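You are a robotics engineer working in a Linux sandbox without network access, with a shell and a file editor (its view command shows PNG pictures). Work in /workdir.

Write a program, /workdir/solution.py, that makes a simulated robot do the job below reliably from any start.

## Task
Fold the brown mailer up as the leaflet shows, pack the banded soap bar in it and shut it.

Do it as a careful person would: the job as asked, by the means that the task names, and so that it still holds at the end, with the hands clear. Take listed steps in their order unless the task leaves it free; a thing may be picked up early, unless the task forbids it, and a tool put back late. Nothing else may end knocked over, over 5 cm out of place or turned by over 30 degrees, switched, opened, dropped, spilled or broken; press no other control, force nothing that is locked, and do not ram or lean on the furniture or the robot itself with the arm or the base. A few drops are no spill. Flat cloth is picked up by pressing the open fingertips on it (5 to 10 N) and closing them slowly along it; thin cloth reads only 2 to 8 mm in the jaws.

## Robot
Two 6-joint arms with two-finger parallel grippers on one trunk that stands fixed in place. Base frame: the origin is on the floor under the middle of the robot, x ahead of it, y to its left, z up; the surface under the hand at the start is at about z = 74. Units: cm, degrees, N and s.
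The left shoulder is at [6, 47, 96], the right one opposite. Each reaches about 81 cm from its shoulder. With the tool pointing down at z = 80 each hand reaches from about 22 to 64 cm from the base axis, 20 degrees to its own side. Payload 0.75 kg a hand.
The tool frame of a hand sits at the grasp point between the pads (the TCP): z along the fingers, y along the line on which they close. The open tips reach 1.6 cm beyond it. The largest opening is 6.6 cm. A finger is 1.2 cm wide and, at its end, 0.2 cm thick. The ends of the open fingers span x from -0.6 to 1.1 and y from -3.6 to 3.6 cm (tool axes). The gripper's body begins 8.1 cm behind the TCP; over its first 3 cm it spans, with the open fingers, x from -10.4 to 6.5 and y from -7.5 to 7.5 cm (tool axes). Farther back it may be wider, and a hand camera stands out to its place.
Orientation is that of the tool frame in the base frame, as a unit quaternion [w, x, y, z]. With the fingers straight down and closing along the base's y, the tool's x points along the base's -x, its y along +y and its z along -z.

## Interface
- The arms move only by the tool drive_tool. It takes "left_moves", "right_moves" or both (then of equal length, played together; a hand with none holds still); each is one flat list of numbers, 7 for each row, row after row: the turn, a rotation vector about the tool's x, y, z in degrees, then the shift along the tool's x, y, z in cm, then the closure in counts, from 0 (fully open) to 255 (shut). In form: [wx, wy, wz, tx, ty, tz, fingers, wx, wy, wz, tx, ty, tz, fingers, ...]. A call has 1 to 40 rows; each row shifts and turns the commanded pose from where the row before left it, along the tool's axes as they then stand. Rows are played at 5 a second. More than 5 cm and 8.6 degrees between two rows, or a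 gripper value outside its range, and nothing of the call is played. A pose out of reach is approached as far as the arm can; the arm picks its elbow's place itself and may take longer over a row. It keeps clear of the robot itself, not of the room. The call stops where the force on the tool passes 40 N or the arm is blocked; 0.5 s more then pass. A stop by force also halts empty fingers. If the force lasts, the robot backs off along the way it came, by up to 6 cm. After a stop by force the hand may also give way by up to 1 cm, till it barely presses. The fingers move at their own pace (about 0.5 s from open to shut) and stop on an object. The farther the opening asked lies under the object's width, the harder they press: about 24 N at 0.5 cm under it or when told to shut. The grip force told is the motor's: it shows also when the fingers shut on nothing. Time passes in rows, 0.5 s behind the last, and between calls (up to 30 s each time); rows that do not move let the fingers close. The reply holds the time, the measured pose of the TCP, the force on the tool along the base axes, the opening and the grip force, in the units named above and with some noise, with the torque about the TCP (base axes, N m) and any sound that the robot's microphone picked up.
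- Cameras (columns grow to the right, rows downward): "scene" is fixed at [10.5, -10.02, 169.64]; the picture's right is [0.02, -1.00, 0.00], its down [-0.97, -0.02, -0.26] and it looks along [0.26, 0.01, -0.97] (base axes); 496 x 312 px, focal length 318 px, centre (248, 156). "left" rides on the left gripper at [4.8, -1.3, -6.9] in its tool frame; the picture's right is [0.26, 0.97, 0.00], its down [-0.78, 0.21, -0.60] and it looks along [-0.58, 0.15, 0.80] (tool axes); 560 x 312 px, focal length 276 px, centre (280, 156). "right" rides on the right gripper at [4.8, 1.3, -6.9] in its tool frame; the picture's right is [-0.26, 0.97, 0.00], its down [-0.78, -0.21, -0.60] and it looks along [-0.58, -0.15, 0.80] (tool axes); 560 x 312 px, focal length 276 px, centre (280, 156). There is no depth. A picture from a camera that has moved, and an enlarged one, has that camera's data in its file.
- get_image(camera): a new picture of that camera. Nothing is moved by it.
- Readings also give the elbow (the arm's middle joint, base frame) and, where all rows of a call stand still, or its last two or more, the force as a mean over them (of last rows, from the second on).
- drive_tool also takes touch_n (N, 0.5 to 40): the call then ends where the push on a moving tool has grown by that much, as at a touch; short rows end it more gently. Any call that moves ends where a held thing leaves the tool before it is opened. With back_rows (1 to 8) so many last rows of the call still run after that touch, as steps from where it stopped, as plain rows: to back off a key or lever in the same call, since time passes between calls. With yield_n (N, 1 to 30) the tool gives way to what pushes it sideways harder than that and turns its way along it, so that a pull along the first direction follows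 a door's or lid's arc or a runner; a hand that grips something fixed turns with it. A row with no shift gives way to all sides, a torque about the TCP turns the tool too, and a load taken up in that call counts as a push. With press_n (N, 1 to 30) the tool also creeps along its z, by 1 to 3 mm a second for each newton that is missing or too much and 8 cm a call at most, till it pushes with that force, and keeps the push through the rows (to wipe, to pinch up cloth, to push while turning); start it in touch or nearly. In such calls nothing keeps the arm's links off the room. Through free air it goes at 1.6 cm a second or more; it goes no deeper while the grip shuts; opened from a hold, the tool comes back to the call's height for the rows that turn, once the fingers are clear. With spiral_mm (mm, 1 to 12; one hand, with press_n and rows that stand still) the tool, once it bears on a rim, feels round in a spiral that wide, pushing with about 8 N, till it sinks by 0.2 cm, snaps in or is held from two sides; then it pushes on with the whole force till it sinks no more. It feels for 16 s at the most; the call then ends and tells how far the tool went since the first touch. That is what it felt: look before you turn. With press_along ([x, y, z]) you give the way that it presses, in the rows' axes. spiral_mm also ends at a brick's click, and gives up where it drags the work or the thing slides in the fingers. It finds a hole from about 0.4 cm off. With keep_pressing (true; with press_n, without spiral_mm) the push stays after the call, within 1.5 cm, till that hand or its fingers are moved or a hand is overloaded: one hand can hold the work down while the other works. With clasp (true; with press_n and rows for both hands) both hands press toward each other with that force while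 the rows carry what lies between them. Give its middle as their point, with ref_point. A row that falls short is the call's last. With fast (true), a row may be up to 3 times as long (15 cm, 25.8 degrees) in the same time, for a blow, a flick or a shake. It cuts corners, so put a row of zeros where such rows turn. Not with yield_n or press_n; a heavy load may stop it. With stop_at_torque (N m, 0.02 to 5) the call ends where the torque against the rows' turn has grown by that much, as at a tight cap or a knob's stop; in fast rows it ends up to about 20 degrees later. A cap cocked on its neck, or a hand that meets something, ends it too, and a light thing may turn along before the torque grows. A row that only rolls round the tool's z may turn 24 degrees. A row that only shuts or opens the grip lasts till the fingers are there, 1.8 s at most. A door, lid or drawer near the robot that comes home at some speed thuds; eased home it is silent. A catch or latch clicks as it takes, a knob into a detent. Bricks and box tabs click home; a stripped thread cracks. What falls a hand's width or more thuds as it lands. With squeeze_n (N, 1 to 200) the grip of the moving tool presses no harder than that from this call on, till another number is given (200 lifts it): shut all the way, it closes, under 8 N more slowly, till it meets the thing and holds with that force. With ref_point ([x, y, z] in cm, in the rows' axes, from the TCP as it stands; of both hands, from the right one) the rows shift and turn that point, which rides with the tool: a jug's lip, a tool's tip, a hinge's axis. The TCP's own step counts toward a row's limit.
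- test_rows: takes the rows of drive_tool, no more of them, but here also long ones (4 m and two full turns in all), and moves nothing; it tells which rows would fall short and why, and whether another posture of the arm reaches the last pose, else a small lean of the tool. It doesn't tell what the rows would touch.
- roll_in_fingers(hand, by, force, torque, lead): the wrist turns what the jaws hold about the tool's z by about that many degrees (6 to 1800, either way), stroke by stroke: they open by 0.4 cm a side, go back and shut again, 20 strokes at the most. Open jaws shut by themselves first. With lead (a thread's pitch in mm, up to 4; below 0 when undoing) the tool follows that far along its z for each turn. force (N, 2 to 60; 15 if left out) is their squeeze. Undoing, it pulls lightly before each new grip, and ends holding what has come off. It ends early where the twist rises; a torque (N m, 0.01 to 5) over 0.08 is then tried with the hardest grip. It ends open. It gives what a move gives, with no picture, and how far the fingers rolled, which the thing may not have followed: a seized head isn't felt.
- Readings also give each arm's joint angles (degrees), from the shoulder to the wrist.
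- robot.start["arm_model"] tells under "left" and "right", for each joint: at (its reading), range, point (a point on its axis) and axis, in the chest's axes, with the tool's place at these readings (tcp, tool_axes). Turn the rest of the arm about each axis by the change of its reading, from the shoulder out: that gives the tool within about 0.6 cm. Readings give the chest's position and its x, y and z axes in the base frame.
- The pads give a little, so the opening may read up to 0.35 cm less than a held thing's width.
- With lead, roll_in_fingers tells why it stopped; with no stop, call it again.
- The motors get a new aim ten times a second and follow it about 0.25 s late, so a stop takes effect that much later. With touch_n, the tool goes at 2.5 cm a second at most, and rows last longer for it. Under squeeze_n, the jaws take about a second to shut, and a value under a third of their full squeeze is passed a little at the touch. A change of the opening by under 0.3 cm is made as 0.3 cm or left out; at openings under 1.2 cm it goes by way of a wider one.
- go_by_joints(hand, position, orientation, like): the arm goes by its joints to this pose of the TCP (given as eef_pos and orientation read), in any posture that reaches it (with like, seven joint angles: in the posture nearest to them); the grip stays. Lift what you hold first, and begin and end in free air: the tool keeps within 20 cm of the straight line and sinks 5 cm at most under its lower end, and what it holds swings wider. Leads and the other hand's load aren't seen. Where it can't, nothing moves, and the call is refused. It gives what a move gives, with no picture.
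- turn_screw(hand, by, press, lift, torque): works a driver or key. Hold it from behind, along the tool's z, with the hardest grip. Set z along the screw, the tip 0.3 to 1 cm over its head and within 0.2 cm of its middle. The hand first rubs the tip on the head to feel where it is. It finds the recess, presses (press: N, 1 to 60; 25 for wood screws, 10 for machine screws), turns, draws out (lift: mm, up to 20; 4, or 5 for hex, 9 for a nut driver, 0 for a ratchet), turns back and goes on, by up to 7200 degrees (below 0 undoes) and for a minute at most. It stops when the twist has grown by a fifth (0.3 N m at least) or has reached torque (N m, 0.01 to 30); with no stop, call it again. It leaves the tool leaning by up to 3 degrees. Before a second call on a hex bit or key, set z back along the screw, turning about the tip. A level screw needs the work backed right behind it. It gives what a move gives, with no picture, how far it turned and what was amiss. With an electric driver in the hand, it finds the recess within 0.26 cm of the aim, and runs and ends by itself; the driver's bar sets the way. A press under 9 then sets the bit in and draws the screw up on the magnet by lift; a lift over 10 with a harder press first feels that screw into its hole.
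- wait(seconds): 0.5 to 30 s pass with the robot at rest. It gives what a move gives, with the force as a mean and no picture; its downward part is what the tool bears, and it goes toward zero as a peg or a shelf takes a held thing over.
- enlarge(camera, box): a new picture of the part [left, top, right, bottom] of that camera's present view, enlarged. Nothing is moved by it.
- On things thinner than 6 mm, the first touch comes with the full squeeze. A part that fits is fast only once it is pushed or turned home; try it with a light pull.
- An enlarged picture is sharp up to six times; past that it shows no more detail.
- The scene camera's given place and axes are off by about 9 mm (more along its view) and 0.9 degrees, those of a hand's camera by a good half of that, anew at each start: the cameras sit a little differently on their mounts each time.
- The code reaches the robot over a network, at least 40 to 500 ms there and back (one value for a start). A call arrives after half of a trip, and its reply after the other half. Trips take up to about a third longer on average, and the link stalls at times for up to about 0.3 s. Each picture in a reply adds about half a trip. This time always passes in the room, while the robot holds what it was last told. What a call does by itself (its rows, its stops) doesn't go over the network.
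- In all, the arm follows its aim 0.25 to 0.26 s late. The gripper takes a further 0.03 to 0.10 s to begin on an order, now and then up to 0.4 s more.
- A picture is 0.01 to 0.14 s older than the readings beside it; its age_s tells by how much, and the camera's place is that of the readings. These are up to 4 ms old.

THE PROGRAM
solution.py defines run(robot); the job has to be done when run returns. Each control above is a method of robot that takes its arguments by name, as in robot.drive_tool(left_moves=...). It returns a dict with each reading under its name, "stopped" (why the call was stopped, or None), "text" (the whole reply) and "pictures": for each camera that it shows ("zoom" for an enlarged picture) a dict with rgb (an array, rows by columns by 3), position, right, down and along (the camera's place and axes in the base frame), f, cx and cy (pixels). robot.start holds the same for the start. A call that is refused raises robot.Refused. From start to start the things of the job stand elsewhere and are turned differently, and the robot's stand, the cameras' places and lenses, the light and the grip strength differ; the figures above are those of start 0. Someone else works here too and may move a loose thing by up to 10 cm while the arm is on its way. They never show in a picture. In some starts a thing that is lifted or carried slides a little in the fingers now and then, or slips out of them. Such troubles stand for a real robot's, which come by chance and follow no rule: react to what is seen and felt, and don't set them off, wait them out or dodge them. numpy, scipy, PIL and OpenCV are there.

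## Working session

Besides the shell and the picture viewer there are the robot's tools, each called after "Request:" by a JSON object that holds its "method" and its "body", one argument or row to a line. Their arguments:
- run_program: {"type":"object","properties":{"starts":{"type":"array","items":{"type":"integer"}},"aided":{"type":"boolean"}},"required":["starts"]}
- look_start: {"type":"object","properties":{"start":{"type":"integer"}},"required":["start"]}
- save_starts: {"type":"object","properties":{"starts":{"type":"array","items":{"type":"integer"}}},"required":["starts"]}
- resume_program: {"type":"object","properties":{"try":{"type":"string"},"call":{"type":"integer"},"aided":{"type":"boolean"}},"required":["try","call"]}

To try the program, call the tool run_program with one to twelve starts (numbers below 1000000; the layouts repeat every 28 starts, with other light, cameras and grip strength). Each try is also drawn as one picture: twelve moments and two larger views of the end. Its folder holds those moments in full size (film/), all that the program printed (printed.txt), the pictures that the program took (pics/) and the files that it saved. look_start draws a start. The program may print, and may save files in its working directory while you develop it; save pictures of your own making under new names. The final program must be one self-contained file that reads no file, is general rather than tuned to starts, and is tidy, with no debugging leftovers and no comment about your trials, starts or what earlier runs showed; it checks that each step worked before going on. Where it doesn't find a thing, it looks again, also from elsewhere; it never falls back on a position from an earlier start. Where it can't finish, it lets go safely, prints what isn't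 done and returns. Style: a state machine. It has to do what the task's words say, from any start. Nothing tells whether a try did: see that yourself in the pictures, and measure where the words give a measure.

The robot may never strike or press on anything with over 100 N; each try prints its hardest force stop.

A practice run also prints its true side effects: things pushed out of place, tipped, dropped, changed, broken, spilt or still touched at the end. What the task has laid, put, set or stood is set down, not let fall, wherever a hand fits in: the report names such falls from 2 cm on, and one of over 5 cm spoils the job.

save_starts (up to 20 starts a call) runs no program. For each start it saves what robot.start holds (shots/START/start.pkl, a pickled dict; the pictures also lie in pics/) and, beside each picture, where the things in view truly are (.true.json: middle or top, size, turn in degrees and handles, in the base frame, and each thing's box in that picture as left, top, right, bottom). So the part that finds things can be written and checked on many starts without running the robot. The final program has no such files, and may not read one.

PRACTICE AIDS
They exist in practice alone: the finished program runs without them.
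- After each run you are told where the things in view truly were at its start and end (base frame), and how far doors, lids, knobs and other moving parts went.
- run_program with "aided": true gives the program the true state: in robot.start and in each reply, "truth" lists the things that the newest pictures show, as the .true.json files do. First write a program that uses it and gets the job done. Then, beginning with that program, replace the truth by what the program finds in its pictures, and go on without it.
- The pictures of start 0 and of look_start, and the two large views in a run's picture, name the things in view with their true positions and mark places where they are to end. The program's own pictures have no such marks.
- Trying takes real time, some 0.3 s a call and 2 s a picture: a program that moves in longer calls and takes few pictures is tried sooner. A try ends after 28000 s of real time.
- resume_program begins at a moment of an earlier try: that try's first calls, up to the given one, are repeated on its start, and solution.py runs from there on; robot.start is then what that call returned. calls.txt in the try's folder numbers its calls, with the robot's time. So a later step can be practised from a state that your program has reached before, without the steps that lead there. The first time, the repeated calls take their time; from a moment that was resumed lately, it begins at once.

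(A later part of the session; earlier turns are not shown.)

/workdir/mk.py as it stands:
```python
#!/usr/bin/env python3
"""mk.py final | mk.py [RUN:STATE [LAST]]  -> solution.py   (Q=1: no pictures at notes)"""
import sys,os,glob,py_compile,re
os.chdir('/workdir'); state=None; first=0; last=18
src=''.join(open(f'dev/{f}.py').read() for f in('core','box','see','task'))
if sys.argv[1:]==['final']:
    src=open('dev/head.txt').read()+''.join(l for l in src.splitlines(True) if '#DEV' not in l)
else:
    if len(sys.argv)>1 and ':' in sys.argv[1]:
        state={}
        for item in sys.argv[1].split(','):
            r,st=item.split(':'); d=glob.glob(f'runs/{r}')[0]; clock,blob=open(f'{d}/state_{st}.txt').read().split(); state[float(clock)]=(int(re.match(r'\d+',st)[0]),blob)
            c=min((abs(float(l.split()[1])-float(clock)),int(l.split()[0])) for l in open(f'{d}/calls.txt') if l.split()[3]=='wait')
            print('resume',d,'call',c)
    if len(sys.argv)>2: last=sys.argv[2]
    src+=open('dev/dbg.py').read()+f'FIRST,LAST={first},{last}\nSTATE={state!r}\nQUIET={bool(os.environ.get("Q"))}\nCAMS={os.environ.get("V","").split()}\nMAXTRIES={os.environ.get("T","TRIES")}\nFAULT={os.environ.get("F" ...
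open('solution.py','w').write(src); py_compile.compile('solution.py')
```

```bash
cd /workdir && cat dev/dbg.py && tail -n 7 solution.py | cut -c1-200
```

```text
# ---------------------------------------------------------------- development aids
import pickle, time, base64, zlib, traceback
from PIL import Image
import copyreg; copyreg.pickle(Top,lambda t:(tuple,(tuple(t),)))
np.set_printoptions(precision=2,suppress=True,linewidth=200,legacy='1.25')
NAMES={'front wall':'front','back wall':'back','lid':'lid','tuck flap':'tuck'}
for _s in HANDS: NAMES.update({f'{_s} outer wall':f'{_s} outer',f'{_s} wall top':f'{_s} top',f'{_s} inner wall':f'{_s} inner',f'{_s} lid wing':f'{_s} wing',f'{_s} front ear':f'{_s} front ear',f'{_s} back ear':f'{_s} back ear'})
def short(k): return k if ' ' not in k else k[0].upper()+''.join(w[0] for w in k.split()[1:])
OUT=open('out.txt','w')
_take0=Hands.take
def _take(h,reply):
    _take0(h,reply); x={k:v for k,v in reply.items() if (not k.startswith(('left','right','chest','text','truth','pictures','clock','stops so')) and v) or 'reach' in k}
    if x: print('   !!',reply['clock'],str(x)[:230],file=OUT,flush=True)
Hands.take=_take
def fl(f):
    lock={s:abs(f.get(f'{s} outer',90)-90)<3 and 76<f.get(f'{s} top',81)<90 and abs(f.get(f'{s} inner',99)-97)<8 for s in HANDS}
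    return ' '.join(f'{short(k)}={v:.0f}' for k,v in sorted(f.items()) if abs(v)>2.5 and not(k.split()[0] in HANDS and 'wing' not in k and lock[k.split()[0]] and f.get(k.split()[0]+' top',0)>70))
_init=View.__init__
def _keep(v,*a): _init(v,*a); v.raw=a
View.__init__=_keep
class Spy:
    def __init__(s,robot): s.r=robot; s.start=robot.start; s.Refused=robot.Refused; s.truth=[]
    def __getattr__(s,k):
        def call(**a):
            r=getattr(s.r,k)(**a); s.truth+=r.get('truth',[]); return r
        return call
class Dev(Job):
    """the job with the truth logged beside it"""
    def __init__(s,robot,state=None):
        robot=Spy(robot); s.n=0; s.things={}; s.frame0=None
        if state:
            s.robot=robot; d=pickle.loads(zlib.decompress(base64.b64decode(state)))
            s.hands=Hands.__new__(Hands); s.hands.robot=robot; s.hands.arms={}; s.hands.clicks=0
            for h,v in d['arms'].items():
                a=Arm.__new__(Arm); a.__dict__.update(v); a.aim=Aim(**v['aim']); s.hands.arms[h]=a
            s.box=Mailer(0,0,0); s.box.__dict__.update(d['box']); s.__dict__.update(d['job']); s.views=[]; s.confirmed=False; s.route=[]
            e=s.eyes=Eyes.__new__(Eyes); e.__dict__.update(d['eyes'][0]); e.top=Top(*e.top); e.robot=robot; e.hands=s.hands; e.scene=View.__new__(View); e.scene.__dict__.update(d['eyes'][1]); e.scene.card=np.zeros((312,496))
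            return
        Job.__init__(s,robot); robot.truth+=robot.start.get('truth',[])
    def say(s,*a): print(*a,file=OUT,flush=True)
    def save(s,tag):
        arms={h:{**a.__dict__,'aim':{k:getattr(a.aim,k) for k in('point','R','grip','at','push')}} for h,a in s.hands.arms.items()}
        job={k:v for k,v in s.__dict__.items() if k not in('robot','hands','box','eyes','views','bring_to')}
        eyes=({k:v for k,v in s.eyes.__dict__.items() if k not in('robot','hands','scene')},{k:getattr(s.eyes.scene,k) for k in('pose','f','middle')})
        s.hands.take(s.robot.wait(seconds=0.5))
        if s.box: open(f'state_{tag}.txt','w').write(f"{s.hands.reply['clock']} "+base64.b64encode(zlib.compress(pickle.dumps(dict(eyes=eyes,arms=arms,box=s.box.__dict__,job=job)))).decode())
    def mine(s,xy,yaw):
        true,est=s.frame0; d=est[2]-true[2]; return vec(*(est[:2]+rz(d)[:2,:2]@(vec(*xy[:2])-true[:2])),yaw+d)
    def fresh(s,last=48):
        T={t['name']:t for t in s.robot.truth[-last:]}; s.things.update({t['name']:t for t in s.robot.truth}); s.robot.truth=[]
        folds={NAMES[k[13:]]:t['now'] for k,t in T.items() if k[13:] in NAMES}; m=T.get('brown mailer'); pl=None
        if m and s.frame0: pl=s.mine(m['centre'],m['yaw']+90); pl[2]=(pl[2]+90)%180-90
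        return pl,folds,m and m['tilt']
    def anchor(s):
        s.fresh(); t=s.things.get('brown mailer')
        if t: true=vec(*t['centre'][:2],(t['yaw']+180)%180-90); s.frame0=(true,s.box.place); s.say('   frame off',s.box.place-true)
    def soap(s):
        s.fresh(); t=s.things.get('banded soap bar')
        return t and s.frame0 and (s.mine(t['centre'],t['yaw']),t['centre'][2],t['tilt'])
    def seen(s,box,fit,parts):
        s.n+=1; pl,folds,tilt=s.fresh()
        pickle.dump(dict(views=[v.raw for v in s.views],expected=(s.box.place,dict(s.box.folds)),parts=parts,seen=(box.place,box.folds),true=(pl,folds)),open(f'look_{s.n:03d}.pkl','wb'))
        err={k:v-folds[k] for k,v in box.folds.items() if k in folds and abs(v-folds[k])>5}
        s.say(f'[{s.n}] look {s.hands.reply["clock"]:.0f}s',box.place.round(1),f'fit {fit:.2f}',fl(box.folds),'| off',None if pl is None else (box.place-pl).round(1),f'TILT {tilt}' if tilt else '',' '.join(f'{short(k)}{v:+.0f}' for k,v in err.items()))
    def note(s,tag,*names,force=False):
        if not s.box: return
        txt=' '.join(f'{n[0]} miss {s.hands[n].miss().round(1)} F {np.round(s.hands[n].force).astype(int)} gap {s.hands[n].gap}'+(f' q {s.hands[n].q.round().astype(int)} dq {(s.hands[n].q-s.hands[n].goal).round(1)}' if np.linalg.norm(s.hands[n].miss())>0.9 and tag!='pried' else '') for n in names)
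        if QUIET and not force: return s.say('  .',tag,txt)
        s.n+=1; v=s.eyes.scene_view(s.box.point(3,0,4),15); Image.fromarray(v.raw[0]['rgb']).save(f'v_{s.n:03d}_{tag}.png'); pl,folds,tilt=s.fresh(16)
        for cam in CAMS: Image.fromarray(s.robot.get_image(camera=cam)['pictures'][cam]['rgb']).save(f'v_{s.n:03d}_{cam}.png'); folds={**s.fresh(16)[1],**folds}
        s.say(f'  .{s.n}',tag,txt,'|',None if pl is None else (pl-s.box.place).round(1),f'TILT {tilt}' if tilt else '',fl(folds))
    carried=0
    def carry_soap(s,soap,way,**o):
        s.carried+=1
        if FAULT and FAULT[0]=='slip' and s.carried==FAULT[1]:
            a=s.hands['right'].aim; mid=a.but((way[-1].point-a.point)*FAULT[2])
            s.hands.move({'right':mid},**o); s.hands.move({'right':mid.but(grip=closure(5.8))},dwell=4); s.hands.move({'right':mid},dwell=3); way=way[-1:]; s.note('slipped',force=True)
        Job.carry_soap(s,soap,way,**o)
    abort=0
    def confirm(s,hidden=False):
        Job.confirm(s,hidden)
        if not hidden and s.abort:
            s.abort-=1
            if not s.abort: raise Trouble('test abort')
    def relocate(s,x,y,yaw,abort):
        home=s.site(PACKING); s.bring_to(home+rz(home[2])@(0,4 if s.slanting else 11,0)); soap=s.sight_soap(); lean=s.take_soap(soap)
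        t=Aim(vec(x,y,75.1),rz(yaw)@DOWN@turn(lean),SHUT)
        Job.carry_soap(s,soap,[t.but(1.5*UP)]); s.hands.move({'right':t},step=.5,free=False); s.route=[]
        s.hands.move({'right':t.but(grip=closure(6.2))},free=False,dwell=3,squeeze_n=200); s.hands.move({'right':t.but(12*UP,grip=None)})
        s.look('lid'); s.bring_to(home); s.abort=abort; s.say('-- relocated',x,y,yaw)
    def begin(s,task,tries):
        if FAULT and FAULT[0]=='soapto' and task=='pack the soap bar' and tries<len(FAULT[1]): s.relocate(*FAULT[1][tries])
        if FAULT and FAULT[0]=='shift' and not tries and list(STATES).index(task) in FAULT[1]: s.box.centre+=vec(*FAULT[2],0); s.bring_to=lambda *a,**k:s.__dict__.pop('bring_to')
        index=list(STATES).index(task)
        if s.box and not s.resumed: s.save(f'{index}'+' abcdefgh'[tries].strip())
        s.resumed=False; s.say('==',index,task,f'(try {tries})' if tries else '')
def run(robot):
    global TRIES
    index,blob=STATE[min(STATE,key=lambda t:abs(t-robot.start['clock']))] if STATE else (FIRST,None)
    job,last,TRIES=Dev(robot,blob),LAST if LAST>=0 else index-LAST-1,MAXTRIES
    agenda=list(STATES)[index:last+1]; job.resumed=bool(STATE)
    if STATE and index in(12,): job.look('lid')
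    try:
        work_through(job,agenda)
        if not agenda: job.save(f'{last+1}')
    except (Lost,Trouble,robot.Refused) as trouble:
        job.say('END',repr(trouble),traceback.format_exc()[-600:])
    job.say('RESULT',list(STATES).index(agenda[0]) if agenda else last+1,f'{job.hands.reply["clock"]:.0f}s')
    job.say('RESULT',list(STATES).index(agenda[0]) if agenda else last+1,f'{job.hands.reply["clock"]:.0f}s')
FIRST,LAST=0,18
STATE={828.8: (12, 'eJzFWnlYE9faDxBQUXHDDStFrZWqVSpYF9BzZAuW1gUQUUEMEJhgSGIWFHDBKiLe8ao1txStrVUv1OteUbHKd6JiFcUrdReXIigfKKK2bhdbuTNzZiYhTIL6fM/zzR9Mzjnvec/v3d8zmin+R8wgEfMsMniSYlmaTGugfzkmyVNlSuanWCFL
QUIET=True
CAMS=[]
MAXTRIES=TRIES
FAULT=('soapto',[(45,-22,13,2),(43,-17,12,1),(33,-17,30,0)])
```

Request:
{"method": "resume_program", "body": {
  "try": "142_start401",
  "call": 380,
  "aided": true
}}

```text
start 401: the program ran to its end; ended at 1694 s after 453 calls; force stops 0; side effects: none; picture: runs/143_start401/film.png
truly, at the start (base frame, cm): brown mailer middle [33.7, 0.8, 74.1], turned -55.0 degrees; banded soap bar middle [41.2, -26.3, 75.5], turned -168.0 degrees; brown mailer inside top [34.0, 1.0, 74.3], turned -55.0 degrees; brown mailer left back ear middle [34.0, 14.0, 74.1], turned to 0.0 degrees (shut 90.0, open 0.0); brown mailer left outer wall middle [27.1, 10.3, 74.1], turned to -0.0 degrees (shut 90.0, open 0.0); brown mailer back wall middle [40.2, 5.3, 74.1], turned to -0.0 degrees (shut 90.0, open 0.0); brown mailer left wall top middle [25.3, 12.9, 74.1], turned to -0.0 degrees (shut 90.0, open 0.0); brown mailer left lid wing middle [41.1, 17.7, 74.1], turned to 0.0 degrees (shut 90.0, open 0.0); brown mailer left inner wall middle [23.6, 15.3, 74.1], turned to -0.0 degrees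 (shut 90.0, open 0.0); brown mailer lid middle [46.6, 9.7, 74.1], turned to -0.0 degrees (shut 90.0, open 0.0); brown mailer left front ear middle [21.2, 5.2, 74.1], turned to -0.0 degrees (shut 90.0, open 0.0); brown mailer front wall middle [27.2, -3.7, 74.1], turned to 0.0 degrees (shut 90.0, open 0.0); brown mailer right back ear middle [46.2, -3.6, 74.1], turned to 0.0 degrees (shut 90.0, open 0.0); brown mailer tuck flap middle [52.6, 13.9, 74.1], turned to -0.0 degrees (shut 90.0, open 0.0); brown mailer right outer wall middle [40.3, -8.7, 74.1], turned to -0.0 degrees (shut 90.0, open 0.0); brown mailer right lid wing middle [52.1, 1.8, 74.1], turned to 0.0 degrees (shut 90.0, open 0.0)
truly, at the end (base frame, cm): brown mailer middle [32.8, -3.6, 74.1], turned -89.0 degrees; guest soap middle [32.8, -37.0, 76.7], turned -92.0 degrees; guest soap middle [26.8, -37.0, 76.7], turned -87.0 degrees; guest soap middle [38.8, -37.0, 76.7], turned -88.0 degrees; guest soap middle [44.8, -37.0, 76.7], turned -93.0 degrees; brown mailer right wall top middle [32.9, -12.1, 79.7], turned to 80.8 degrees (shut 90.0, open 0.0); brown mailer right outer wall middle [32.9, -12.4, 76.9], turned to 89.6 degrees (shut 90.0, open 0.0); brown mailer right inner wall middle [32.9, -11.7, 77.1], turned to 98.3 degrees (shut 90.0, open 0.0); brown mailer left wall top middle [32.7, 5.0, 79.7], turned to 81.2 degrees (shut 90.0, open 0.0); brown mailer left outer wall middle [32.7, 5.3, 76.9], turned to 89.6 degrees (shut 90.0, open 0.0); brown mailer left inner wall middle [32.7, 4.6, 77.1], turned to 98.0 degrees (shut 90.0, open 0.0); brown mailer lid middle [32.8, -3.6, 79.4], turned to 91.3 degrees (shut 90.0, open 0.0); brown mailer left lid wing middle [32.8, 4.0, 77.4],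 turned to 93.9 degrees (shut 90.0, open 0.0); brown mailer tuck flap middle [27.9, -3.6, 76.8], turned to 88.2 degrees (shut 90.0, open 0.0); brown mailer front wall middle [27.6, -3.6, 76.9], turned to 89.1 degrees (shut 90.0, open 0.0); brown mailer back wall middle [37.9, -3.5, 76.9], turned to 91.3 degrees (shut 90.0, open 0.0)
truly, parts that move: brown mailer left back ear turns from 90 (shut) to 0 (open) degrees: 0 at the start, -32.7 to 140.1 on the way, 89.5 at the end; brown mailer left outer wall turns from 90 (shut) to 0 (open) degrees: -0 at the start, -0 to 90.5 on the way, 89.6 at the end; brown mailer back wall turns from 90 (shut) to 0 (open) degrees: -0 at the start, -0 to 149.4 on the way, 91.3 at the end; brown mailer left wall top turns from 90 (shut) to 0 (open) degrees: -0 at the start, -0.1 to 98 on the way, 81.2 at the end; brown mailer left lid wing turns from 90 (shut) to 0 (open) degrees: 0 at the start, -1.2 to 162.5 on the way, 93.9 at the end; brown mailer left inner wall turns from 90 (shut) to 0 (open) degrees: -0 at the start, -0.1 to 110.5 on the way, 98 at the end; brown mailer lid turns from 90 (shut) to 0 (open) degrees: -0 at the start, -74.7 to 91.3 on the way, 91.3 at the end; brown mailer left front ear turns from 90 (shut) to 0 (open) degrees: -0 at the start, -5.9 to 147.1 on the way, 89.4 at the end
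pack the soap bar: test abort
pack the soap bar: the soap bar has been moved
```

```bash
cd /workdir && cat runs/143_start401/out.txt | cut -c1-260 | head -120; cat runs/143_start401/printed.txt
```

```text
[14] look 830s [32.3 -2.1 -0.5] fit 0.99 back=89 front=89 lid=-43 | off [ 0.  -0.   0.5]  
   confirm [-0.02  0.09  0.04] 0.95
[15] look 861s [32.2  8.9  0.2] fit 0.96 back=89 front=89 lid=-42 | off [-0.1  0.   0.2]  
   soap Soap(centre=array([ 41.23, -26.3 ,  74.  ]), yaw=12.736264890284374, size=array([10.5,  5.1,  3. ]), miss=0.07028871119876756) (array([  40.92,  -26.42, -168.05]), 75.5, 0)
   gap 5.02
   gap 5.02
[16] look 890s [32.2  8.9  0.2] fit 0.96 back=89 front=89 lid=-42 | off [-0.   0.   0.3]  
   confirm [ 0.03  0.11 -0.02] 0.94
[17] look 922s [32.3 -2.3 -0.3] fit 0.98 back=89 front=89 lid=-41 | off [ 0.  -0.   0.8]  
-- relocated 45 -22 13
== 12 pack the soap bar 
   soap Soap(centre=array([ 44.83, -21.83,  74.  ]), yaw=13.4789980336636, size=array([10.5,  5.1,  3. ]), miss=0.06312159719445895) (array([  44.52,  -22.03, -167.05]), 75.5, 0)
   confirm [0.01 0.09 0.07] 0.94
[18] look 956s [32.3  3.2 -0.2] fit 0.99 back=89 front=89 lid=-41 | off [ 0.   0.  -0.2]  
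   soap Soap(centre=array([ 44.84, -21.84,  74.  ]), yaw=13.156661069049164, size=array([10.5,  5.1,  3. ]), miss=0.06578501971217852) (array([  44.52,  -22.03, -167.05]), 75.5, 0)
   gap 5.02
   gap 5.02
   confirm [-0.01 -0.02 -0.02] 0.99
   gap 5.02
   gap 5.02
   confirm [ 0.02 -0.03 -0.02] 0.81
TROUBLE pack the soap bar test abort
  .19 trouble  | [-0.  -0.   0.2]  back=89 front=90 lid=-42
[20] look 1022s [32.3  3.2 -0.2] fit 0.99 back=89 front=89 lid=-41 | off [ 0.1 -0.  -0.1]  
   confirm [-0.    0.07  0.05] 0.95
[21] look 1056s [32.1  8.6 -0.2] fit 0.96 back=89 front=89 lid=-41 | off [ 0.   0.  -0.1]  
   soap Soap(centre=array([ 44.66, -21.83,  74.  ]), yaw=13.111274049174497, size=array([10.5,  5.1,  3. ]), miss=0.07307013856817147) (array([  44.32,  -22.03, -168.05]), 75.5, 0)
   gap 5.02
   gap 5.02
[22] look 1083s [32.1  8.6 -0.1] fit 0.97 back=89 front=89 lid=-41 | off [ 0.1  0.  -0.1]  
   confirm [ 0.02  0.09 -0.04] 0.94
[23] look 1113s [32.3 -2.3  0. ] fit 0.99 back=89 front=89 lid=-41 | off [0.  0.  0.1]  
-- relocated 43 -17 12
== 12 pack the soap bar (try 1)
   soap Soap(centre=array([ 43.11, -16.99,  74.  ]), yaw=11.9139503114355, size=array([10.5,  5.1,  3. ]), miss=0.07567471272767251) (array([  42.83,  -17.13, -168.05]), 75.5, 0)
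   confirm [-0.    0.11  0.07] 0.94
[24] look 1150s [32.3  8.3  0.2] fit 0.96 back=89 front=89 lid=-41 | off [0.  0.  0.2]  
   soap Soap(centre=array([ 43.13, -17.  ,  74.  ]), yaw=11.547908527156864, size=array([10.5,  5.1,  3. ]), miss=0.05058010562792045) (array([  42.83,  -17.13, -168.05]), 75.5, 0)
TROUBLE pack the soap bar the soap bar has been moved
  .25 trouble  | [-0.  -0.  -0.2]  
[26] look 1175s [32.3  8.3  0.2] fit 0.97 back=89 front=89 lid=-41 | off [ 0.  -0.   0.2]  
   soap Soap(centre=array([43.3 , -7.64, 74.  ]), yaw=10.162219900258663, size=array([10.5,  5.1,  3. ]), miss=0.05912395541604193) (array([  43.14,   -7.83, -170.05]), 75.5, 0)
   gap 5.02
   gap 5.02
[27] look 1204s [30.  11.2 -4.8] fit 0.93 back=89 front=89 lid=-42 | off [-0.   0.   0.3]  
   confirm [0.1  0.11 0.04] 0.95
[28] look 1236s [32.5 -2.2  0.1] fit 0.98 back=89 front=89 lid=-41 | off [0.1 0.  0.2]  
-- relocated 33 -17 30
== 12 pack the soap bar (try 2)
   soap Soap(centre=array([ 32.97, -17.11,  74.  ]), yaw=29.838538323429376, size=array([10.5,  5.1,  3. ]), miss=0.06486517985964028) (array([  32.63,  -17.22, -150.05]), 75.5, 0)
   confirm [-0.01  0.1   0.07] 0.95
[29] look 1276s [32.1  7.8 -0.1] fit 0.98 back=89 front=89 lid=-41 | off [-0.   0.1 -0. ]  
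   soap Soap(centre=array([ 32.95, -17.1 ,  74.  ]), yaw=29.910506885165915, size=array([10.5,  5.1,  3. ]), miss=0.067513927389996) (array([  32.63,  -17.22, -150.05]), 75.5, 0)
   gap 5.02
   gap 5.02
   confirm [-0.03 -0.01  0.03] 0.98
   gap 5.02
   gap 5.02
   confirm [ 0.02 -0.02 -0.1 ] 0.8
   gap 5.02
  . down r miss [ 0.1 -0.  -0. ] F [2 2 0] gap 5.02
[30] look 1322s [32.2  7.8 -0. ] fit 0.97 back=89 front=89 lid=-42 | off [0. 0. 0.]  
== 13 fold the tuck flap 
   confirm [ 0.02  0.11 -0.03] 0.92
[31] look 1354s [32.4 -2.4  0.3] fit 0.98 back=89 front=89 lid=-41 | off [0.  0.  0.4]  
   confirm [-0.17  0.02  0.13] 0.97
  . twisted r miss [ 0.1 -0.1  0. ] F [ 0 -2 -4] gap 0.22
[32] look 1406s [32.6 -2.4  0.2] fit 0.96 back=89 front=89 lid=-40 tuck=66 | off [ 0.1 -0.   0.3]  
== 14 turn the wings in 
   confirm [-0.17  0.06  0.16] 0.96
  . twisted l miss [-0.  -0.1 -0. ] F [ 2 -6  0] gap 0.19
  . twisted r miss [ 0.1 -0.2  0. ] F [-2 -5 -3] gap 0.19
[33] look 1463s [32.8 -2.5 -0.8] fit 0.99 back=89 front=89 Lw=56 lid=-40 Rw=55 tuck=67 | off [ 0.  -0.   0.2]  
== 15 fold the right wing 
   confirm [-0.05  0.02 -0.01] 0.99
  . crimped r miss [ 0.1 -0.4 -0.3] F [-8 -4  2] gap 1.08
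[34] look 1507s [33.  -2.2 -1. ] fit 0.99 back=89 front=89 Lw=56 lid=-40 Rw=97 tuck=67 | off [0.1 0.1 0. ]  
== 16 fold the left wing 
   confirm [ 0.01 -0.06  0.05] 0.97
  . crimped l miss [ 0.3  0.3 -0.2] F [4 0 0] gap 1.12
[35] look 1554s [33.4 -2.2 -2.2] fit 0.98 back=89 front=89 Lw=100 lid=-39 Rw=97 tuck=67 | off [0.1 0.  0.8]  Lw+6
== 17 bring the lid forward 
   confirm [0.   0.11 0.07] 0.94
[36] look 1585s [32.8 -2.1  0.4] fit 0.99 back=89 front=89 Lw=99 lid=-39 Rw=97 tuck=67 | off [0.  0.  0.4]  Lw+5
   confirm [-0.01  0.07 -0.  ] 0.93
  . lowered r miss [ 0.2 -0.2 -0.1] F [6 3 0] gap 0.0 l miss [-0.1  0.1 -0.1] F [ 1  0 10] gap 5.27
[37] look 1631s [32.8 -2.9  0.7] fit 0.90 back=89 front=89 Lw=100 lid=25 Rw=97 tuck=65 | off [ 0.  -0.   0.7]  Lw+6
== 18 shut the lid 
   confirm [-0.07  0.09 -0.03] 0.87
  . bear r miss [-0.3  0.1 -0.2] F [-1 -2 -1] gap 5.08 l miss [-0.1  0.1 -0.1] F [ 0  0 11] gap 5.18
  . bear r miss [-0.4  0.2 -0.1] F [-3 -1 -2] gap 3.66 l miss [-0.1  0.1 -0.1] F [ 0  0 10] gap 5.18
  . bear r miss [ 0.2 -0.1 -0.2] F [ 0 -2  0] gap 6.6 l miss [-0.1  0.1 -0.1] F [-1  0 10] gap 5.18
  . bear r miss [ 0.  -0.  -0.2] F [6 9 9] gap 6.6 l miss [ 0.2 -0.  -0.1] F [ 3 -2 -6] gap 5.15
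[38] look 1691s [32.7 -3.5  0.8] fit 0.86 back=89 front=89 Lw=100 lid=89 Rw=95 tuck=88 | off [ 0.2  0.2 -0.2]  
RESULT 19 1694s
pack the soap bar: test abort
pack the soap bar: the soap bar has been moved
```

View /workdir/runs/143_start401/film.png

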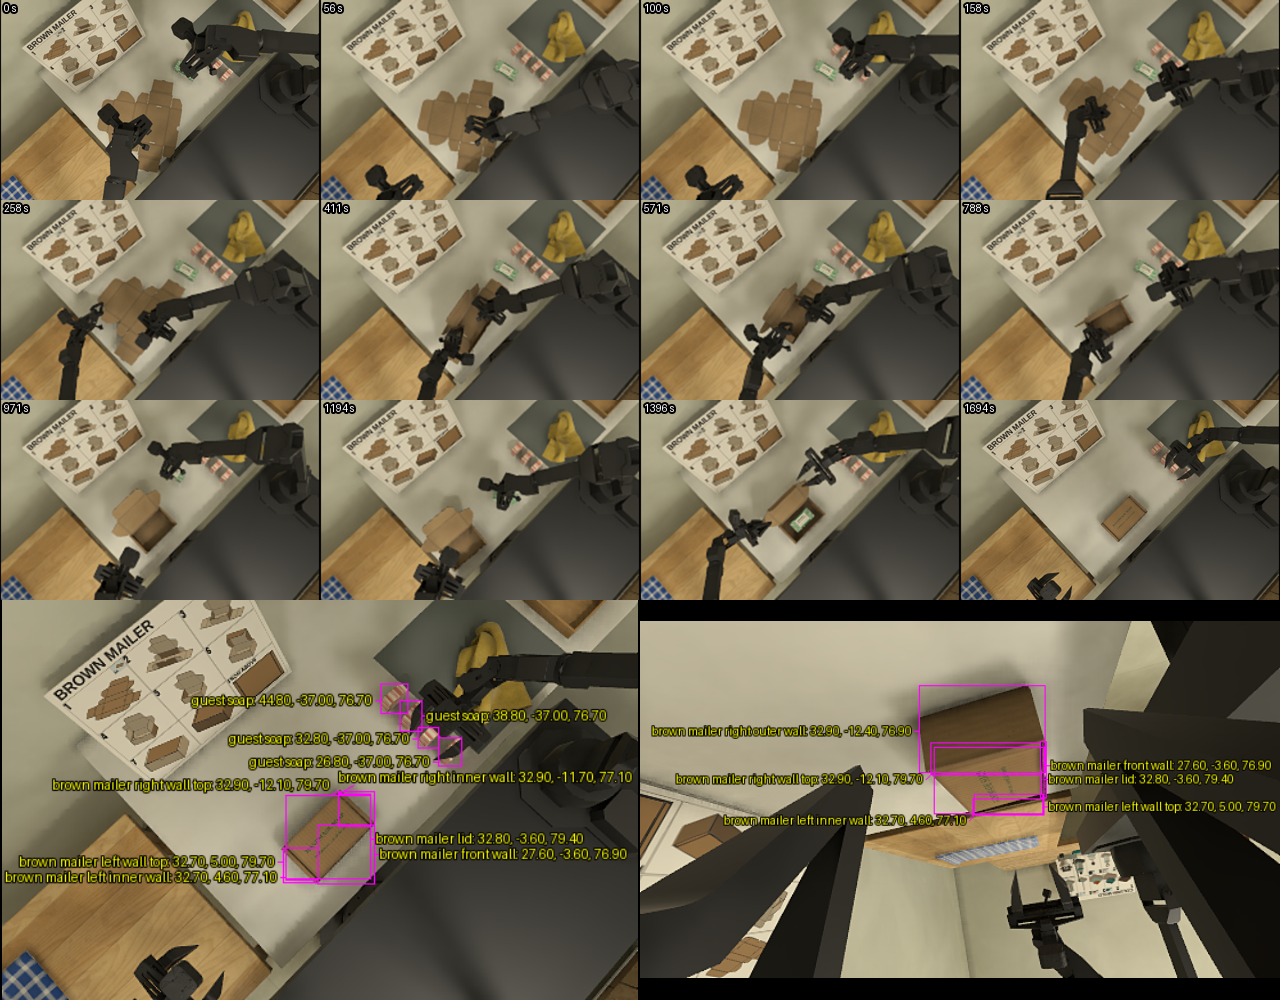

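```bash
cd /workdir && grep -n -A14 "== 11" runs/142_start379/out.txt | cut -c1-260; grep "top " runs/142_start379/out.txt | cut -c1-200; Q=1 F="('soapto',[(58,-7,25,0)])" ./mk.py 142_start379:12
```

```text
65:== 11 open the lid wide 
66-   confirm [ 0.01  0.11 -0.02] 0.89
67-  . opened r miss [-0.7  0.7  0.2] F [ -7 -11   3] gap 0.0 q [ 62  58  54 -55  55 104] dq [ 0.7 -0.1 -0.6  1.2  0.4 -0.7]
68-[14] look 878s [36.7  8.  -9. ] fit 0.90 back=89 front=89 lid=-42 | off [-0.1 -0.1 -0.3]  
69-== 12 pack the soap bar 
70-   soap Soap(centre=array([ 63.13, -14.33,  74.  ]), yaw=25.860827109381347, size=array([10.5,  5.1,  3. ]), miss=0.0770414454761241) (array([ 63.06, -14.15,  24.3 ]), 75.5, 0)
71-   gap 5.03
72-   gap 5.03
73-   confirm [-0.03 -0.05  0.02] 0.87
74-   gap 5.03
75-   gap 5.03
76-   confirm [ 0.05 -0.05 -0.06] 0.8
77-   gap 5.03
78-  . down r miss [0.1 0.1 0.4] F [ 8 11  3] gap 5.03
79-[15] look 937s [36.7  8.  -8.9] fit 0.92 back=89 front=89 lid=-42 | off [-0.  -0.  -0.2]  
   top Top(angle=45, near=24.5, left=-2.75)
resume runs/142_start379 call (0.0, 404)
```

Request:
{"method": "resume_program", "body": {
  "try": "142_start379",
  "call": 404,
  "aided": true
}}

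```text
start 379: the program ran to its end; ended at 1435 s after 281 calls; force stops 0; side effects: none; picture: runs/144_start379/film.png
truly, at the start (base frame, cm): brown mailer middle [42.1, 7.3, 74.1], turned -63.0 degrees; banded soap bar middle [62.3, -13.3, 75.5], turned 25.0 degrees; brown mailer inside top [42.5, 7.5, 74.3], turned -63.0 degrees; brown mailer left outer wall middle [36.9, 17.7, 74.1], turned to -0.0 degrees (shut 90.0, open 0.0); brown mailer left wall top middle [35.5, 20.4, 74.1], turned to -0.0 degrees (shut 90.0, open 0.0); brown mailer left inner wall middle [34.1, 23.1, 74.1], turned to -0.0 degrees (shut 90.0, open 0.0); brown mailer left back ear middle [44.2, 20.4, 74.1], turned to 0.0 degrees (shut 90.0, open 0.0); brown mailer left front ear middle [30.4, 13.4, 74.1], turned to -0.0 degrees (shut 90.0, open 0.0); brown mailer back wall middle [49.2, 10.9, 74.1], turned to -0.0 degrees (shut 90.0, open 0.0); brown mailer front wall middle [35.1, 3.8, 74.1], turned to 0.0 degrees (shut 90.0, open 0.0); brown mailer left lid wing middle [51.7, 23.1, 74.1], turned to 0.0 degrees (shut 90.0, open 0.0); brown mailer lid middle [56.1, 14.4, 74.1], turned to -0.0 degrees (shut 90.0, open 0.0); brown mailer right outer wall middle [47.4, -3.0, 74.1], turned to -0.0 degrees (shut 90.0, open 0.0); brown mailer right back ear middle [53.9, 1.3, 74.1], turned to 0.0 degrees (shut 90.0, open 0.0); brown mailer right front ear middle [40.1, -5.7, 74.1], turned to -0.0 degrees (shut 90.0, open 0.0); brown mailer tuck flap middle [62.6, 17.8, 74.1], turned to -0.0 degrees (shut 90.0, open 0.0)
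truly, at the end (base frame, cm): brown mailer right wall top middle [34.0, -0.9, 79.7], turned to 81.7 degrees (shut 90.0, open 0.0); brown mailer left wall top middle [36.3, 16.0, 79.7], turned to 80.5 degrees (shut 90.0, open 0.0); brown mailer right outer wall middle [34.0, -1.3, 76.9], turned to 89.5 degrees (shut 90.0, open 0.0); brown mailer right inner wall middle [34.1, -0.6, 77.1], turned to 97.5 degrees (shut 90.0, open 0.0); brown mailer left outer wall middle [36.3, 16.3, 76.9], turned to 89.6 degrees (shut 90.0, open 0.0); brown mailer right lid wing middle [34.2, -0.1, 77.4], turned to 90.8 degrees (shut 90.0, open 0.0); brown mailer left inner wall middle [36.2, 15.6, 77.1], turned to 98.6 degrees (shut 90.0, open 0.0); brown mailer lid middle [35.2, 7.5, 79.4], turned to 91.3 degrees (shut 90.0, open 0.0); brown mailer back wall middle [40.2, 6.8, 76.9], turned to 91.3 degrees (shut 90.0, open 0.0); brown mailer front wall middle [30.0, 8.2, 76.9], turned to 89.1 degrees (shut 90.0, open 0.0); brown mailer tuck flap middle [30.3, 8.1, 76.8], turned to 88.2 degrees (shut 90.0, open 0.0); guest soap middle [66.3, -21.3, 76.7], turned -42.0 degrees; guest soap middle [70.6, -17.1, 76.7], turned -47.0 degrees; guest soap middle [74.8, -12.9, 76.7], turned -43.0 degrees
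truly, parts that move: brown mailer left outer wall turns from 90 (shut) to 0 (open) degrees: -0 at the start, -1.9 to 90.5 on the way, 89.6 at the end; brown mailer left wall top turns from 90 (shut) to 0 (open) degrees: -0 at the start, -0.5 to 95.9 on the way, 80.5 at the end; brown mailer left inner wall turns from 90 (shut) to 0 (open) degrees: -0 at the start, -0.3 to 111.1 on the way, 98.6 at the end; brown mailer left back ear turns from 90 (shut) to 0 (open) degrees: 0 at the start, -34 to 142.3 on the way, 89.5 at the end; brown mailer left front ear turns from 90 (shut) to 0 (open) degrees: -0 at the start, -9.4 to 148.8 on the way, 89.4 at the end; brown mailer back wall turns from 90 (shut) to 0 (open) degrees: -0 at the start, -0.1 to 149.8 on the way, 91.3 at the end; brown mailer front wall turns from 90 (shut) to 0 (open) degrees: 0 at the start, 0 to 139.3 on the way, 89.1 at the end; brown mailer left lid wing turns from 90 (shut) to 0 (open) degrees: 0 at the start, -0.5 to 166.5 on the way, 92.5 at the end
```

```bash
cd /workdir && head -32 runs/144_start379/out.txt | cut -c1-240; cat runs/144_start379/printed.txt
```

```text
[15] look 882s [36.7  8.  -9. ] fit 0.91 back=89 front=89 lid=-42 | off [-0.  -0.1 -0.3]  
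   confirm [-0.07 -0.    0.07] 0.88
[16] look 911s [37.4 11.9 -9. ] fit 0.94 back=89 front=89 lid=-42 | off [-0.   0.  -0.3]  
   soap Soap(centre=array([ 63.15, -14.32,  74.  ]), yaw=26.15507624936808, size=array([10.5,  5.1,  3. ]), miss=0.07968193277802682) (array([ 63.06, -14.15,  24.3 ]), 75.5, 0)
   gap 5.03
   gap 5.03
[17] look 940s [37.3 11.9 -9.1] fit 0.96 back=89 front=89 lid=-42 | off [-0.  -0.  -0.4]  
   confirm [-0.07 -0.02  0.16] 0.9
[18] look 967s [36.8  8.1 -8.6] fit 0.91 back=89 front=89 lid=-41 | off [ 0.  -0.   0.1]  
-- relocated 58 -7 25
== 12 pack the soap bar 
   soap Soap(centre=array([58.21, -7.3 , 74.  ]), yaw=25.790946792812093, size=array([10.5,  5.1,  3. ]), miss=0.08158330373791312) (array([58.05, -7.09, 24.3 ]), 75.5, 0)
   confirm [-0.08 -0.    0.19] 0.94
[19] look 998s [37.3 11.9 -9. ] fit 0.95 back=89 front=89 lid=-41 | off [ 0.   0.  -0.3]  
   soap Soap(centre=array([58.2 , -7.24, 74.  ]), yaw=25.82464350202534, size=array([10.5,  5.1,  3. ]), miss=0.08493808645640619) (array([58.05, -7.09, 24.3 ]), 75.5, 0)
   gap 5.03
   gap 5.03
   confirm [-0.07 -0.04 -0.02] 0.87
   gap 5.03
   gap 5.03
   confirm [ 0.02 -0.01 -0.01] 0.78
   gap 5.03
  . down r miss [0.2 0.  0.4] F [-6 -9  4] gap 5.03
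[20] look 1048s [37.2 11.4 -8. ] fit 0.91 back=89 front=89 lid=-41 | off [ 0.  -0.  -0.3]  
== 13 fold the tuck flap 
   confirm [-0.1  -0.    0.11] 0.89
[21] look 1082s [36.8  8.1 -8.7] fit 0.92 back=89 front=89 lid=-40 | off [-0. -0.  0.]  
   confirm [ 0.   -0.07  0.12] 0.91
  . twisted l miss [ 0.1 -0.1  0.2] F [-5  1  1] gap 0.18
[22] look 1138s [37.1  8.  -9. ] fit 0.93 back=89 front=89 lid=-39 tuck=66 | off [ 0.  -0.  -0.3]  
== 14 turn the wings in 
   confirm [-0.1  -0.01  0.07] 0.9
```

```bash
cd /workdir && cat dev/head.txt && cat dev/core.py
```

```text
"""Fold a mailer up from its flat blank, pack the soap bar in it and shut it.

The hands' cameras first look at the flat blank from all round, which tells where the blank lies and how far the arms
are off their readings. A state machine then goes through the leaflet's steps; after each it fits a model of the
mailer to three pictures, and goes on only when the step is seen done. Units: cm, degrees, N.
"""
import re
from collections import Counter, namedtuple
from contextlib import suppress

import cv2
import numpy as np
from scipy import ndimage
from scipy.optimize import least_squares
from scipy.spatial.transform import Rotation

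HANDS = ("left", "right")
SIDE = {"left": 1, "right": -1}
TABLE = 74.0
UP = np.array([0.0, 0.0, 1.0])


class Trouble(Exception):
    """A step did not come out as it should; it may be tried again."""


class Lost(Exception):
    """The job cannot go on."""


# ---------------------------------------------------------------- geometry

def vec(*values):
    return np.array(values, float)


def unit(v):
    v = np.asarray(v, float)
    return v / np.linalg.norm(v)


def cross(a, b):
    return a[..., [1, 2, 0]] * b[..., [2, 0, 1]] - a[..., [2, 0, 1]] * b[..., [1, 2, 0]]


def turn(rotvec):
    """Rotation matrix of a rotation vector given in degrees."""
    x, y, z = rotvec
    size = (x * x + y * y + z * z) ** 0.5
    if size < 1e-9:
        return np.eye(3)
    k = np.array([[0, -z, y], [z, 0, -x], [-y, x, 0]]) / size
    angle = np.radians(size)
    return np.eye(3) + np.sin(angle) * k + (1 - np.cos(angle)) * (k @ k)


def rotvec(R):
    """Rotation vector, in degrees, of a rotation matrix."""
    v = vec(R[2, 1] - R[1, 2], R[0, 2] - R[2, 0], R[1, 0] - R[0, 1]) / 2
    sine, cosine = np.sqrt(v @ v), (R[0, 0] + R[1, 1] + R[2, 2] - 1) / 2
    if cosine < -0.9:
        return np.degrees(Rotation.from_matrix(R).as_rotvec())
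    return np.degrees(v * (np.arctan2(sine, cosine) / sine if sine > 1e-9 else 1.0))


def rx(a):
    return turn((a, 0, 0))


def ry(a):
    return turn((0, a, 0))


def rz(a):
    return turn((0, 0, a))


def sin(a):
    return np.sin(np.radians(a))


def cos(a):
    return np.cos(np.radians(a))


def wrap(a):
    return (a + 180.0) % 360.0 - 180.0


def tool_axes(z, x):
    """Tool frame with the fingers along z and its x axis as near to x as can be."""
    z = unit(z)
    x = np.asarray(x, float)
    x = unit(x - z * (x @ z))
    return np.column_stack([x, cross(z, x), z])


def lean(forward, sideways):
    """Direction of fingers that point down, tipped this far ahead and to the left (degrees)."""
    size = np.hypot(forward, sideways)
    return vec(forward * sin(size) / max(size, 1e-9), sideways * sin(size) / max(size, 1e-9), -cos(size))


def slanted(name, tilt, bearing, roll):
    """Axes of a hand whose fingers lean by `tilt` ahead (bearing 0) or toward the other hand's side (90)."""
    s = SIDE[name]
    return tool_axes(lean(tilt * cos(bearing), -s * tilt * sin(bearing)), (-1, 0, 0)) @ rz(s * roll)


DOWN = tool_axes((0, 0, -1), (-1, 0, 0))


# ---------------------------------------------------------------- arms

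JOINTS = [0, 1, 3, 4, 5, 6]
FRICTION = vec(0.15, 0.75, 0.25, 0.15, 0.25, 0.15)       # lag of each joint, degrees
STIFFNESS = vec(43, 265, 227, 10.4, 37, 10.4) * 1.5      # N m / rad
FULL_GAP = 6.6
OPEN, SHUT = 0, 255
TIP = vec(0.45, 0.0, 1.6)                                # end of the shut fingers, tool axes


def finger_tip(finger, gap=FULL_GAP):
    """End of the pad of the finger on the tool's +y (1) or -y (-1) side."""
    return TIP + vec(0, finger * gap / 2, 0)


def closure(gap):
    return float(np.clip(SHUT * (1 - gap / FULL_GAP), OPEN, SHUT))


class Aim:
    """Where the tool point `at` is to be, the tool's axes, the closure, and the push there (N)."""

    def __init__(self, point, R, grip=None, at=TIP, push=(0, 0, 0)):
        self.point, self.R, self.grip = np.array(point, float), R, grip
        self.at, self.push = np.array(at, float), np.array(push, float)

    @property
    def tcp(self):
        return self.point - self.R @ self.at

    def but(self, shift=(0, 0, 0), **changes):
        fields = dict(point=self.point + shift, R=self.R, grip=self.grip, at=self.at, push=self.push)
        return Aim(**{**fields, **changes})

    def about(self, point):
        """The same pose, told by the tool point that lies at `point`."""
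        return self.but(point=point, at=self.R.T @ (point - self.tcp))


class Arm:
    """One arm: its kinematics, its calibration, and what it was last told."""

    def __init__(self, name, start):
        model = start["arm_model"][name]
        chest = vec(*start["chest position"])
        self.name = name
        self.zero = vec(*model["at"])[JOINTS]
        self.limits = np.array(model["range"], float)[JOINTS]
        self.axes = np.array([unit(model["axis"][j]) for j in JOINTS])
        self.points = np.array(model["point"], float)[JOINTS] + chest
        self.home = (vec(*model["tcp"]) + chest, Rotation.from_matrix(np.array(model["tool_axes"]).T).as_matrix())
        self.offsets, self.shift = np.zeros(6), np.zeros(3)     # true angles and base against the readings
        self.stretch = 58.3                                      # how far the wrist may go from the shoulder
        self.bias, self.friction = np.zeros(6), FRICTION.copy()  # what a command has to lead by
        self.read(start)
        self.command = self.chain(self.q)[:2]
        self.aim = Aim(*self.pose(), OPEN, at=(0, 0, 0))
        self.goal = self.q.copy()

    def read(self, reply):
        w, x, y, z = reply[self.name + "_orientation"]
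        angles = vec(*reply[self.name + "_joint angles"])[JOINTS]
        self.q = self.solve(vec(*reply[self.name + "_eef_pos"]), Rotation.from_quat([x, y, z, w]).as_matrix(), angles)
        self.gap = reply[self.name + "_finger_gap"]
        self.force = vec(*reply[self.name + "_ft_force"])  #DEV

    def correct(self, offsets, shift):
        self.offsets, self.shift = offsets, shift
        self.rest()

    def rest(self):
        """Take the place where the hand is for its aim."""
        self.goal, self.aim = self.q.copy(), Aim(*self.pose(), self.aim.grip, at=(0, 0, 0))

    def chain(self, q):
        R, t = np.eye(3), np.zeros(3)
        axes, points = np.empty((6, 3)), np.empty((6, 3))
        for j in range(6):
            axes[j], points[j] = R @ self.axes[j], R @ self.points[j] + t
            R = R @ turn(self.axes[j] * (q[j] - self.zero[j]))
            t = points[j] - R @ self.points[j]
        return R @ self.home[0] + t, R @ self.home[1], axes, points

    def solve(self, p, R, q):
        q = np.array(q, float)
        for _ in range(30):
            p1, R1, axes, points = self.chain(q)
            error = np.concatenate([p - p1, 20 * np.radians(rotvec(R @ R1.T))])
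            if error @ error < 1e-5:
                break
            J = np.vstack([cross(axes, p1 - points).T, 20 * axes.T])
            step = np.linalg.solve(J.T @ J + 0.01 * np.eye(6), J.T @ error)
            q += np.degrees(step * min(1.0, 0.4 / max(np.abs(step).max(), 1e-9)))
        return q

    def pose(self, q=None):
        """True pose of the TCP at these joint readings."""
        p, R = self.chain((self.q if q is None else q) + self.offsets)[:2]
        return p + self.shift, R

    def where(self, at=None):
        p, R = self.pose()
        return p + R @ (self.aim.at if at is None else at)

    def miss(self):
        """From the aim to where its tool point truly is."""
        return self.where() - self.aim.point

    def posture(self, p, R):
        """Rough joint angles for a pose: elbow up, wrist bent downward."""
        wrist = p - 20 * R[:, 2] - self.points[1]
        reach = np.linalg.norm(wrist)
        half = np.degrees(np.arccos(min(reach / 60.6, 1.0)))
        rise = np.degrees(np.arcsin(wrist[2] / reach))
        q = vec(np.degrees(np.arctan2(wrist[1], wrist[0])) * self.axes[0, 2], 78.7 - rise - half, 2 * half + 11.3, 0, 0, 0)
        axes = self.chain(q)[2]
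        forearm = unit(axes[3] * np.sign(axes[3] @ wrist))
        under = cross(axes[4], forearm)
        q[3] = np.degrees(np.arctan2(R[:, 2] @ cross(axes[3], under), R[:, 2] @ under))
        q[4] = np.degrees(np.arccos(np.clip(R[:, 2] @ forearm, -1, 1)))
        _, bent, axes, _ = self.chain(q)
        q[5] = rotvec(R @ bent.T) @ axes[5]
        return q

    def leaned(self, point, R, at=TIP):
        """Tool axes tipped just enough for a far point to be reached, rather in the plane of the pads than across it."""
        lever = -20 * UP - at
        for _ in range(12):
            wrist = point + R @ lever - self.shift - self.points[1]
            reach = np.linalg.norm(wrist)
            excess = reach - min(self.stretch, 60.6 * cos(12 - np.degrees(np.arcsin(wrist[2] / reach))) if wrist[2] < 0 else np.inf)
            if excess < 0.02:
                break
            slope = np.radians(cross(lever, wrist @ R / reach))
            way = slope * (0.15, 1, 0)
            R = R @ turn(-way * min(excess / (way @ slope), 4 / np.linalg.norm(way)))
        return R

    def readings_for(self, aim, near=None):
        """Joint readings that bring the hand to an aim."""
        R = self.leaned(aim.point, aim.R, aim.at)
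        p = aim.point - R @ aim.at
        seed = self.posture(p - self.shift, R) if near is None else near + self.offsets
        q = self.solve(p - self.shift, R, seed) - self.offsets
        beyond = (q < self.limits[:, 0] + 2) | (q > self.limits[:, 1] - 2)
        if beyond.any() or np.linalg.norm(self.pose(q)[0] - p) > 0.1:
            raise Trouble(f"the {self.name} hand does not reach {np.round(p, 1)}")
        return q

    def reaches(self, aim):
        """Whether the hand gets there as it is told."""
        try:
            return np.allclose(self.pose(self.readings_for(aim))[1], aim.R, atol=0.01)
        except Trouble:
            return False

    def give(self, q, at, push):
        """How far the joints yield to their own weight and to a push at a tool point (degrees)."""
        p, R, axes, points = self.chain(q)
        levers = cross(axes, p + R @ at - points) / 100
        sag = cross(axes, p - 10 * R[:, 2] - points)[:, 2] * vec(0, 0.017, 0.02, 0.04, 0.05, 0)
        return np.degrees(levers @ push / STIFFNESS) + sag


class Hands:
    """Both arms, driven along true poses with their friction and sag made up for."""

    def __init__(self, robot):
        self.robot = robot
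        self.arms = {name: Arm(name, robot.start) for name in HANDS}
        for arm in self.arms.values():
            arm.bias = -arm.give(arm.q, TIP, np.zeros(3))
        self.clicks = 0

    def __getitem__(self, name):
        return self.arms[name]

    def take(self, reply):
        self.reply = reply
        self.clicks += "click" in reply.get("heard", "")
        for arm in self.arms.values():
            arm.read(reply)

    def _trace(self, ways, step):
        """Joint readings, tool point, push and closure for every row of the ways."""
        rows = {name: [] for name in ways}
        last = {name: self[name].aim for name in ways}
        q = {name: self[name].goal for name in ways}
        for i in range(max(len(way) for way in ways.values())):
            legs, count = {}, 1
            for name, way in ways.items():
                a, b = last[name], way[min(i, len(way) - 1)]
                b = b.but(grip=a.grip) if b.grip is None else b
                begin, swing = a.tcp + a.R @ b.at, rotvec(a.R.T @ b.R)
                legs[name], last[name] = (a, b, begin, swing), b
                count = max(count, np.linalg.norm(b.point - begin) / step, np.linalg.norm(swing) / min(6.5, 6 * step),
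                            np.linalg.norm(b.push - a.push) / 8)
            count = int(np.ceil(count - 1e-6))
            for name, (a, b, begin, swing) in legs.items():
                for f in np.arange(1, count + 1) / count:
                    q[name] = self[name].readings_for(b.but(point=begin + (b.point - begin) * f, R=a.R @ turn(swing * f)), q[name])
                    rows[name].append((q[name], b.at, a.push + (b.push - a.push) * f, a.grip + (b.grip - a.grip) * f))
        return rows, last

    def _shorten(self, commands):
        """The same commands with rows put in wherever one would step too far."""
        short = {name: [] for name in commands}
        last = {name: self[name].command for name in commands}
        for row in zip(*commands.values()):
            steps = {name: (p - last[name][0], rotvec(last[name][1].T @ R), grip) for name, (p, R, grip) in zip(commands, row)}
            count = int(max(max(np.linalg.norm(shift) / 4.8, np.linalg.norm(swing) / 8.4) for shift, swing, _ in steps.values())) + 1
            for name, (shift, swing, grip) in steps.items():
                p, R = last[name]
                short[name] += [(p + shift * f, R @ turn(swing * f), grip) for f in np.arange(1, count + 1) / count]
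                last[name] = short[name][-1][:2]
        return short

    def _play(self, commands, **options):
        """Send commanded poses (p, R, closure), as many for each hand, as rows."""
        commands = self._shorten(commands)
        first, count = 0, len(next(iter(commands.values())))
        while first < count:
            moves, end = {}, min(first + 40, count)
            for name, poses in commands.items():
                (p0, R0), flat = self[name].command, []
                for p, R, grip in poses[first:end]:
                    flat += [*rotvec(R0.T @ R), *(R0.T @ (p - p0)), grip]
                    p0, R0 = p, R
                moves[name + "_moves"] = [float(v) for v in flat]
            self.take(self.robot.drive_tool(**moves, **options))
            stop = self.reply["stopped"] or ""
            row = re.search(r"row (\d+).*held thing left", stop)     # card that gives way between the fingers stops a call too
            first = min(first + max(int(row[1]), 1), end) if row else end
            for name, poses in commands.items():
                self[name].command = poses[first - 1][:2]
            if stop and not (row and self.agree()):
                for arm in self.arms.values():
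                    arm.command = arm.chain(arm.q)[:2]
                raise Trouble(stop)
            if "out of reach" in self.reply["text"]:
                raise Trouble("a pose was out of reach")

    def agree(self):
        """Make the robot's commanded poses the ones kept here (a stop resets those of both hands); tells whether it could."""
        try:
            for name in HANDS:
                p, R = self[name].command
                x, y, z, w = map(float, Rotation.from_matrix(R).as_quat())
                self.take(self.robot.go_by_joints(hand=name, position=[float(v) for v in p], orientation=[w, x, y, z]))
        except self.robot.Refused:
            return False
        return True

    def slacken(self):
        """Stop pushing, and take the places where the hands are for their aims."""
        for arm in self.arms.values():
            arm.rest()
        self.move({name: self[name].aim for name in HANDS}, free=False)

    def _follow(self, rows, last, free, dwell, **options):
        commands, slip = {}, {}
        for name, trace in rows.items():
            arm, poses = self[name], []
            before, slip[name] = arm.q if free else arm.goal, np.zeros(6)
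            for q, at, push, grip in trace:
                slip[name] = np.clip(slip[name] + (q - before) / 0.05, -1, 1)
                rest, before = q + arm.bias + arm.give(q, at, push), q
                poses.append((*arm.chain(rest + arm.friction * slip[name])[:2], grip))
            commands[name] = poses + poses[-1:] * dwell + [(*arm.chain(rest)[:2], grip)]
        self._play(commands, **options)
        for name, trace in rows.items():
            arm = self[name]
            arm.aim, arm.goal = last[name], trace[-1][0]
            if free:
                short = np.clip(arm.goal - arm.q, -1.0, 1.0)
                arm.bias += 0.35 * short
                arm.friction = np.clip(arm.friction + 0.15 * short * slip[name], 0.3 * FRICTION, 2.5 * FRICTION)

    def move(self, ways, step=2.5, free=True, dwell=1, **options):
        """Move each named hand straight through its aims, `step` cm a row. In free air the miss is learnt."""
        ways = {name: [way] if isinstance(way, Aim) else list(way) for name, way in ways.items()}
        self._follow(*self._trace(ways, step), free, dwell, **options)

    def travel(self, ways):
        """Swing each named hand through its aims by the joints."""
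        ways = {name: [way] if isinstance(way, Aim) else list(way) for name, way in ways.items()}
        rows, last = {name: [] for name in ways}, {name: self[name].aim for name in ways}
        q = {name: self[name].goal for name in ways}
        for i in range(max(len(way) for way in ways.values())):
            legs, count = {}, 1
            for name, way in ways.items():
                arm, a, b = self[name], last[name], way[min(i, len(way) - 1)]
                last[name] = b = b.but(grip=a.grip) if b.grip is None else b
                legs[name] = (q[name], arm.readings_for(b), a.grip, b)
                q[name] = legs[name][1]
                poses = [arm.chain(v)[:2] for v in np.linspace(*legs[name][:2], 9)]
                for (p0, R0), (p1, R1) in zip(poses, poses[1:]):
                    count = max(count, 8 * np.linalg.norm(p1 - p0) / 3.0, 8 * np.linalg.norm(rotvec(R0.T @ R1)) / 6.5)
            count = int(np.ceil(count))
            for name, (begin, end, grip, b) in legs.items():
                rows[name] += [(begin + (end - begin) * f, b.at, np.zeros(3), grip + (b.grip - grip) * f)
                               for f in np.arange(1, count + 1) / count]
        self._follow(rows, last, True, 1)

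    def settle(self, *names):
        """Bring hands that stand in free air onto their aims. Nothing is learnt from a hand that something holds up."""
        biases = {name: self[name].bias.copy() for name in names}
        for count in range(6):
            off = [name for name in names if 0.12 < np.linalg.norm(self[name].miss()) < (np.inf if count < 3 else 0.5)]
            if not off:
                break
            self.move({name: self[name].aim for name in off})
        for name in names:
            if np.linalg.norm(self[name].miss()) > 0.5:
                print("held up", name, self[name].miss(), self.reply["clock"])  #DEV
                self[name].bias = biases[name]
```

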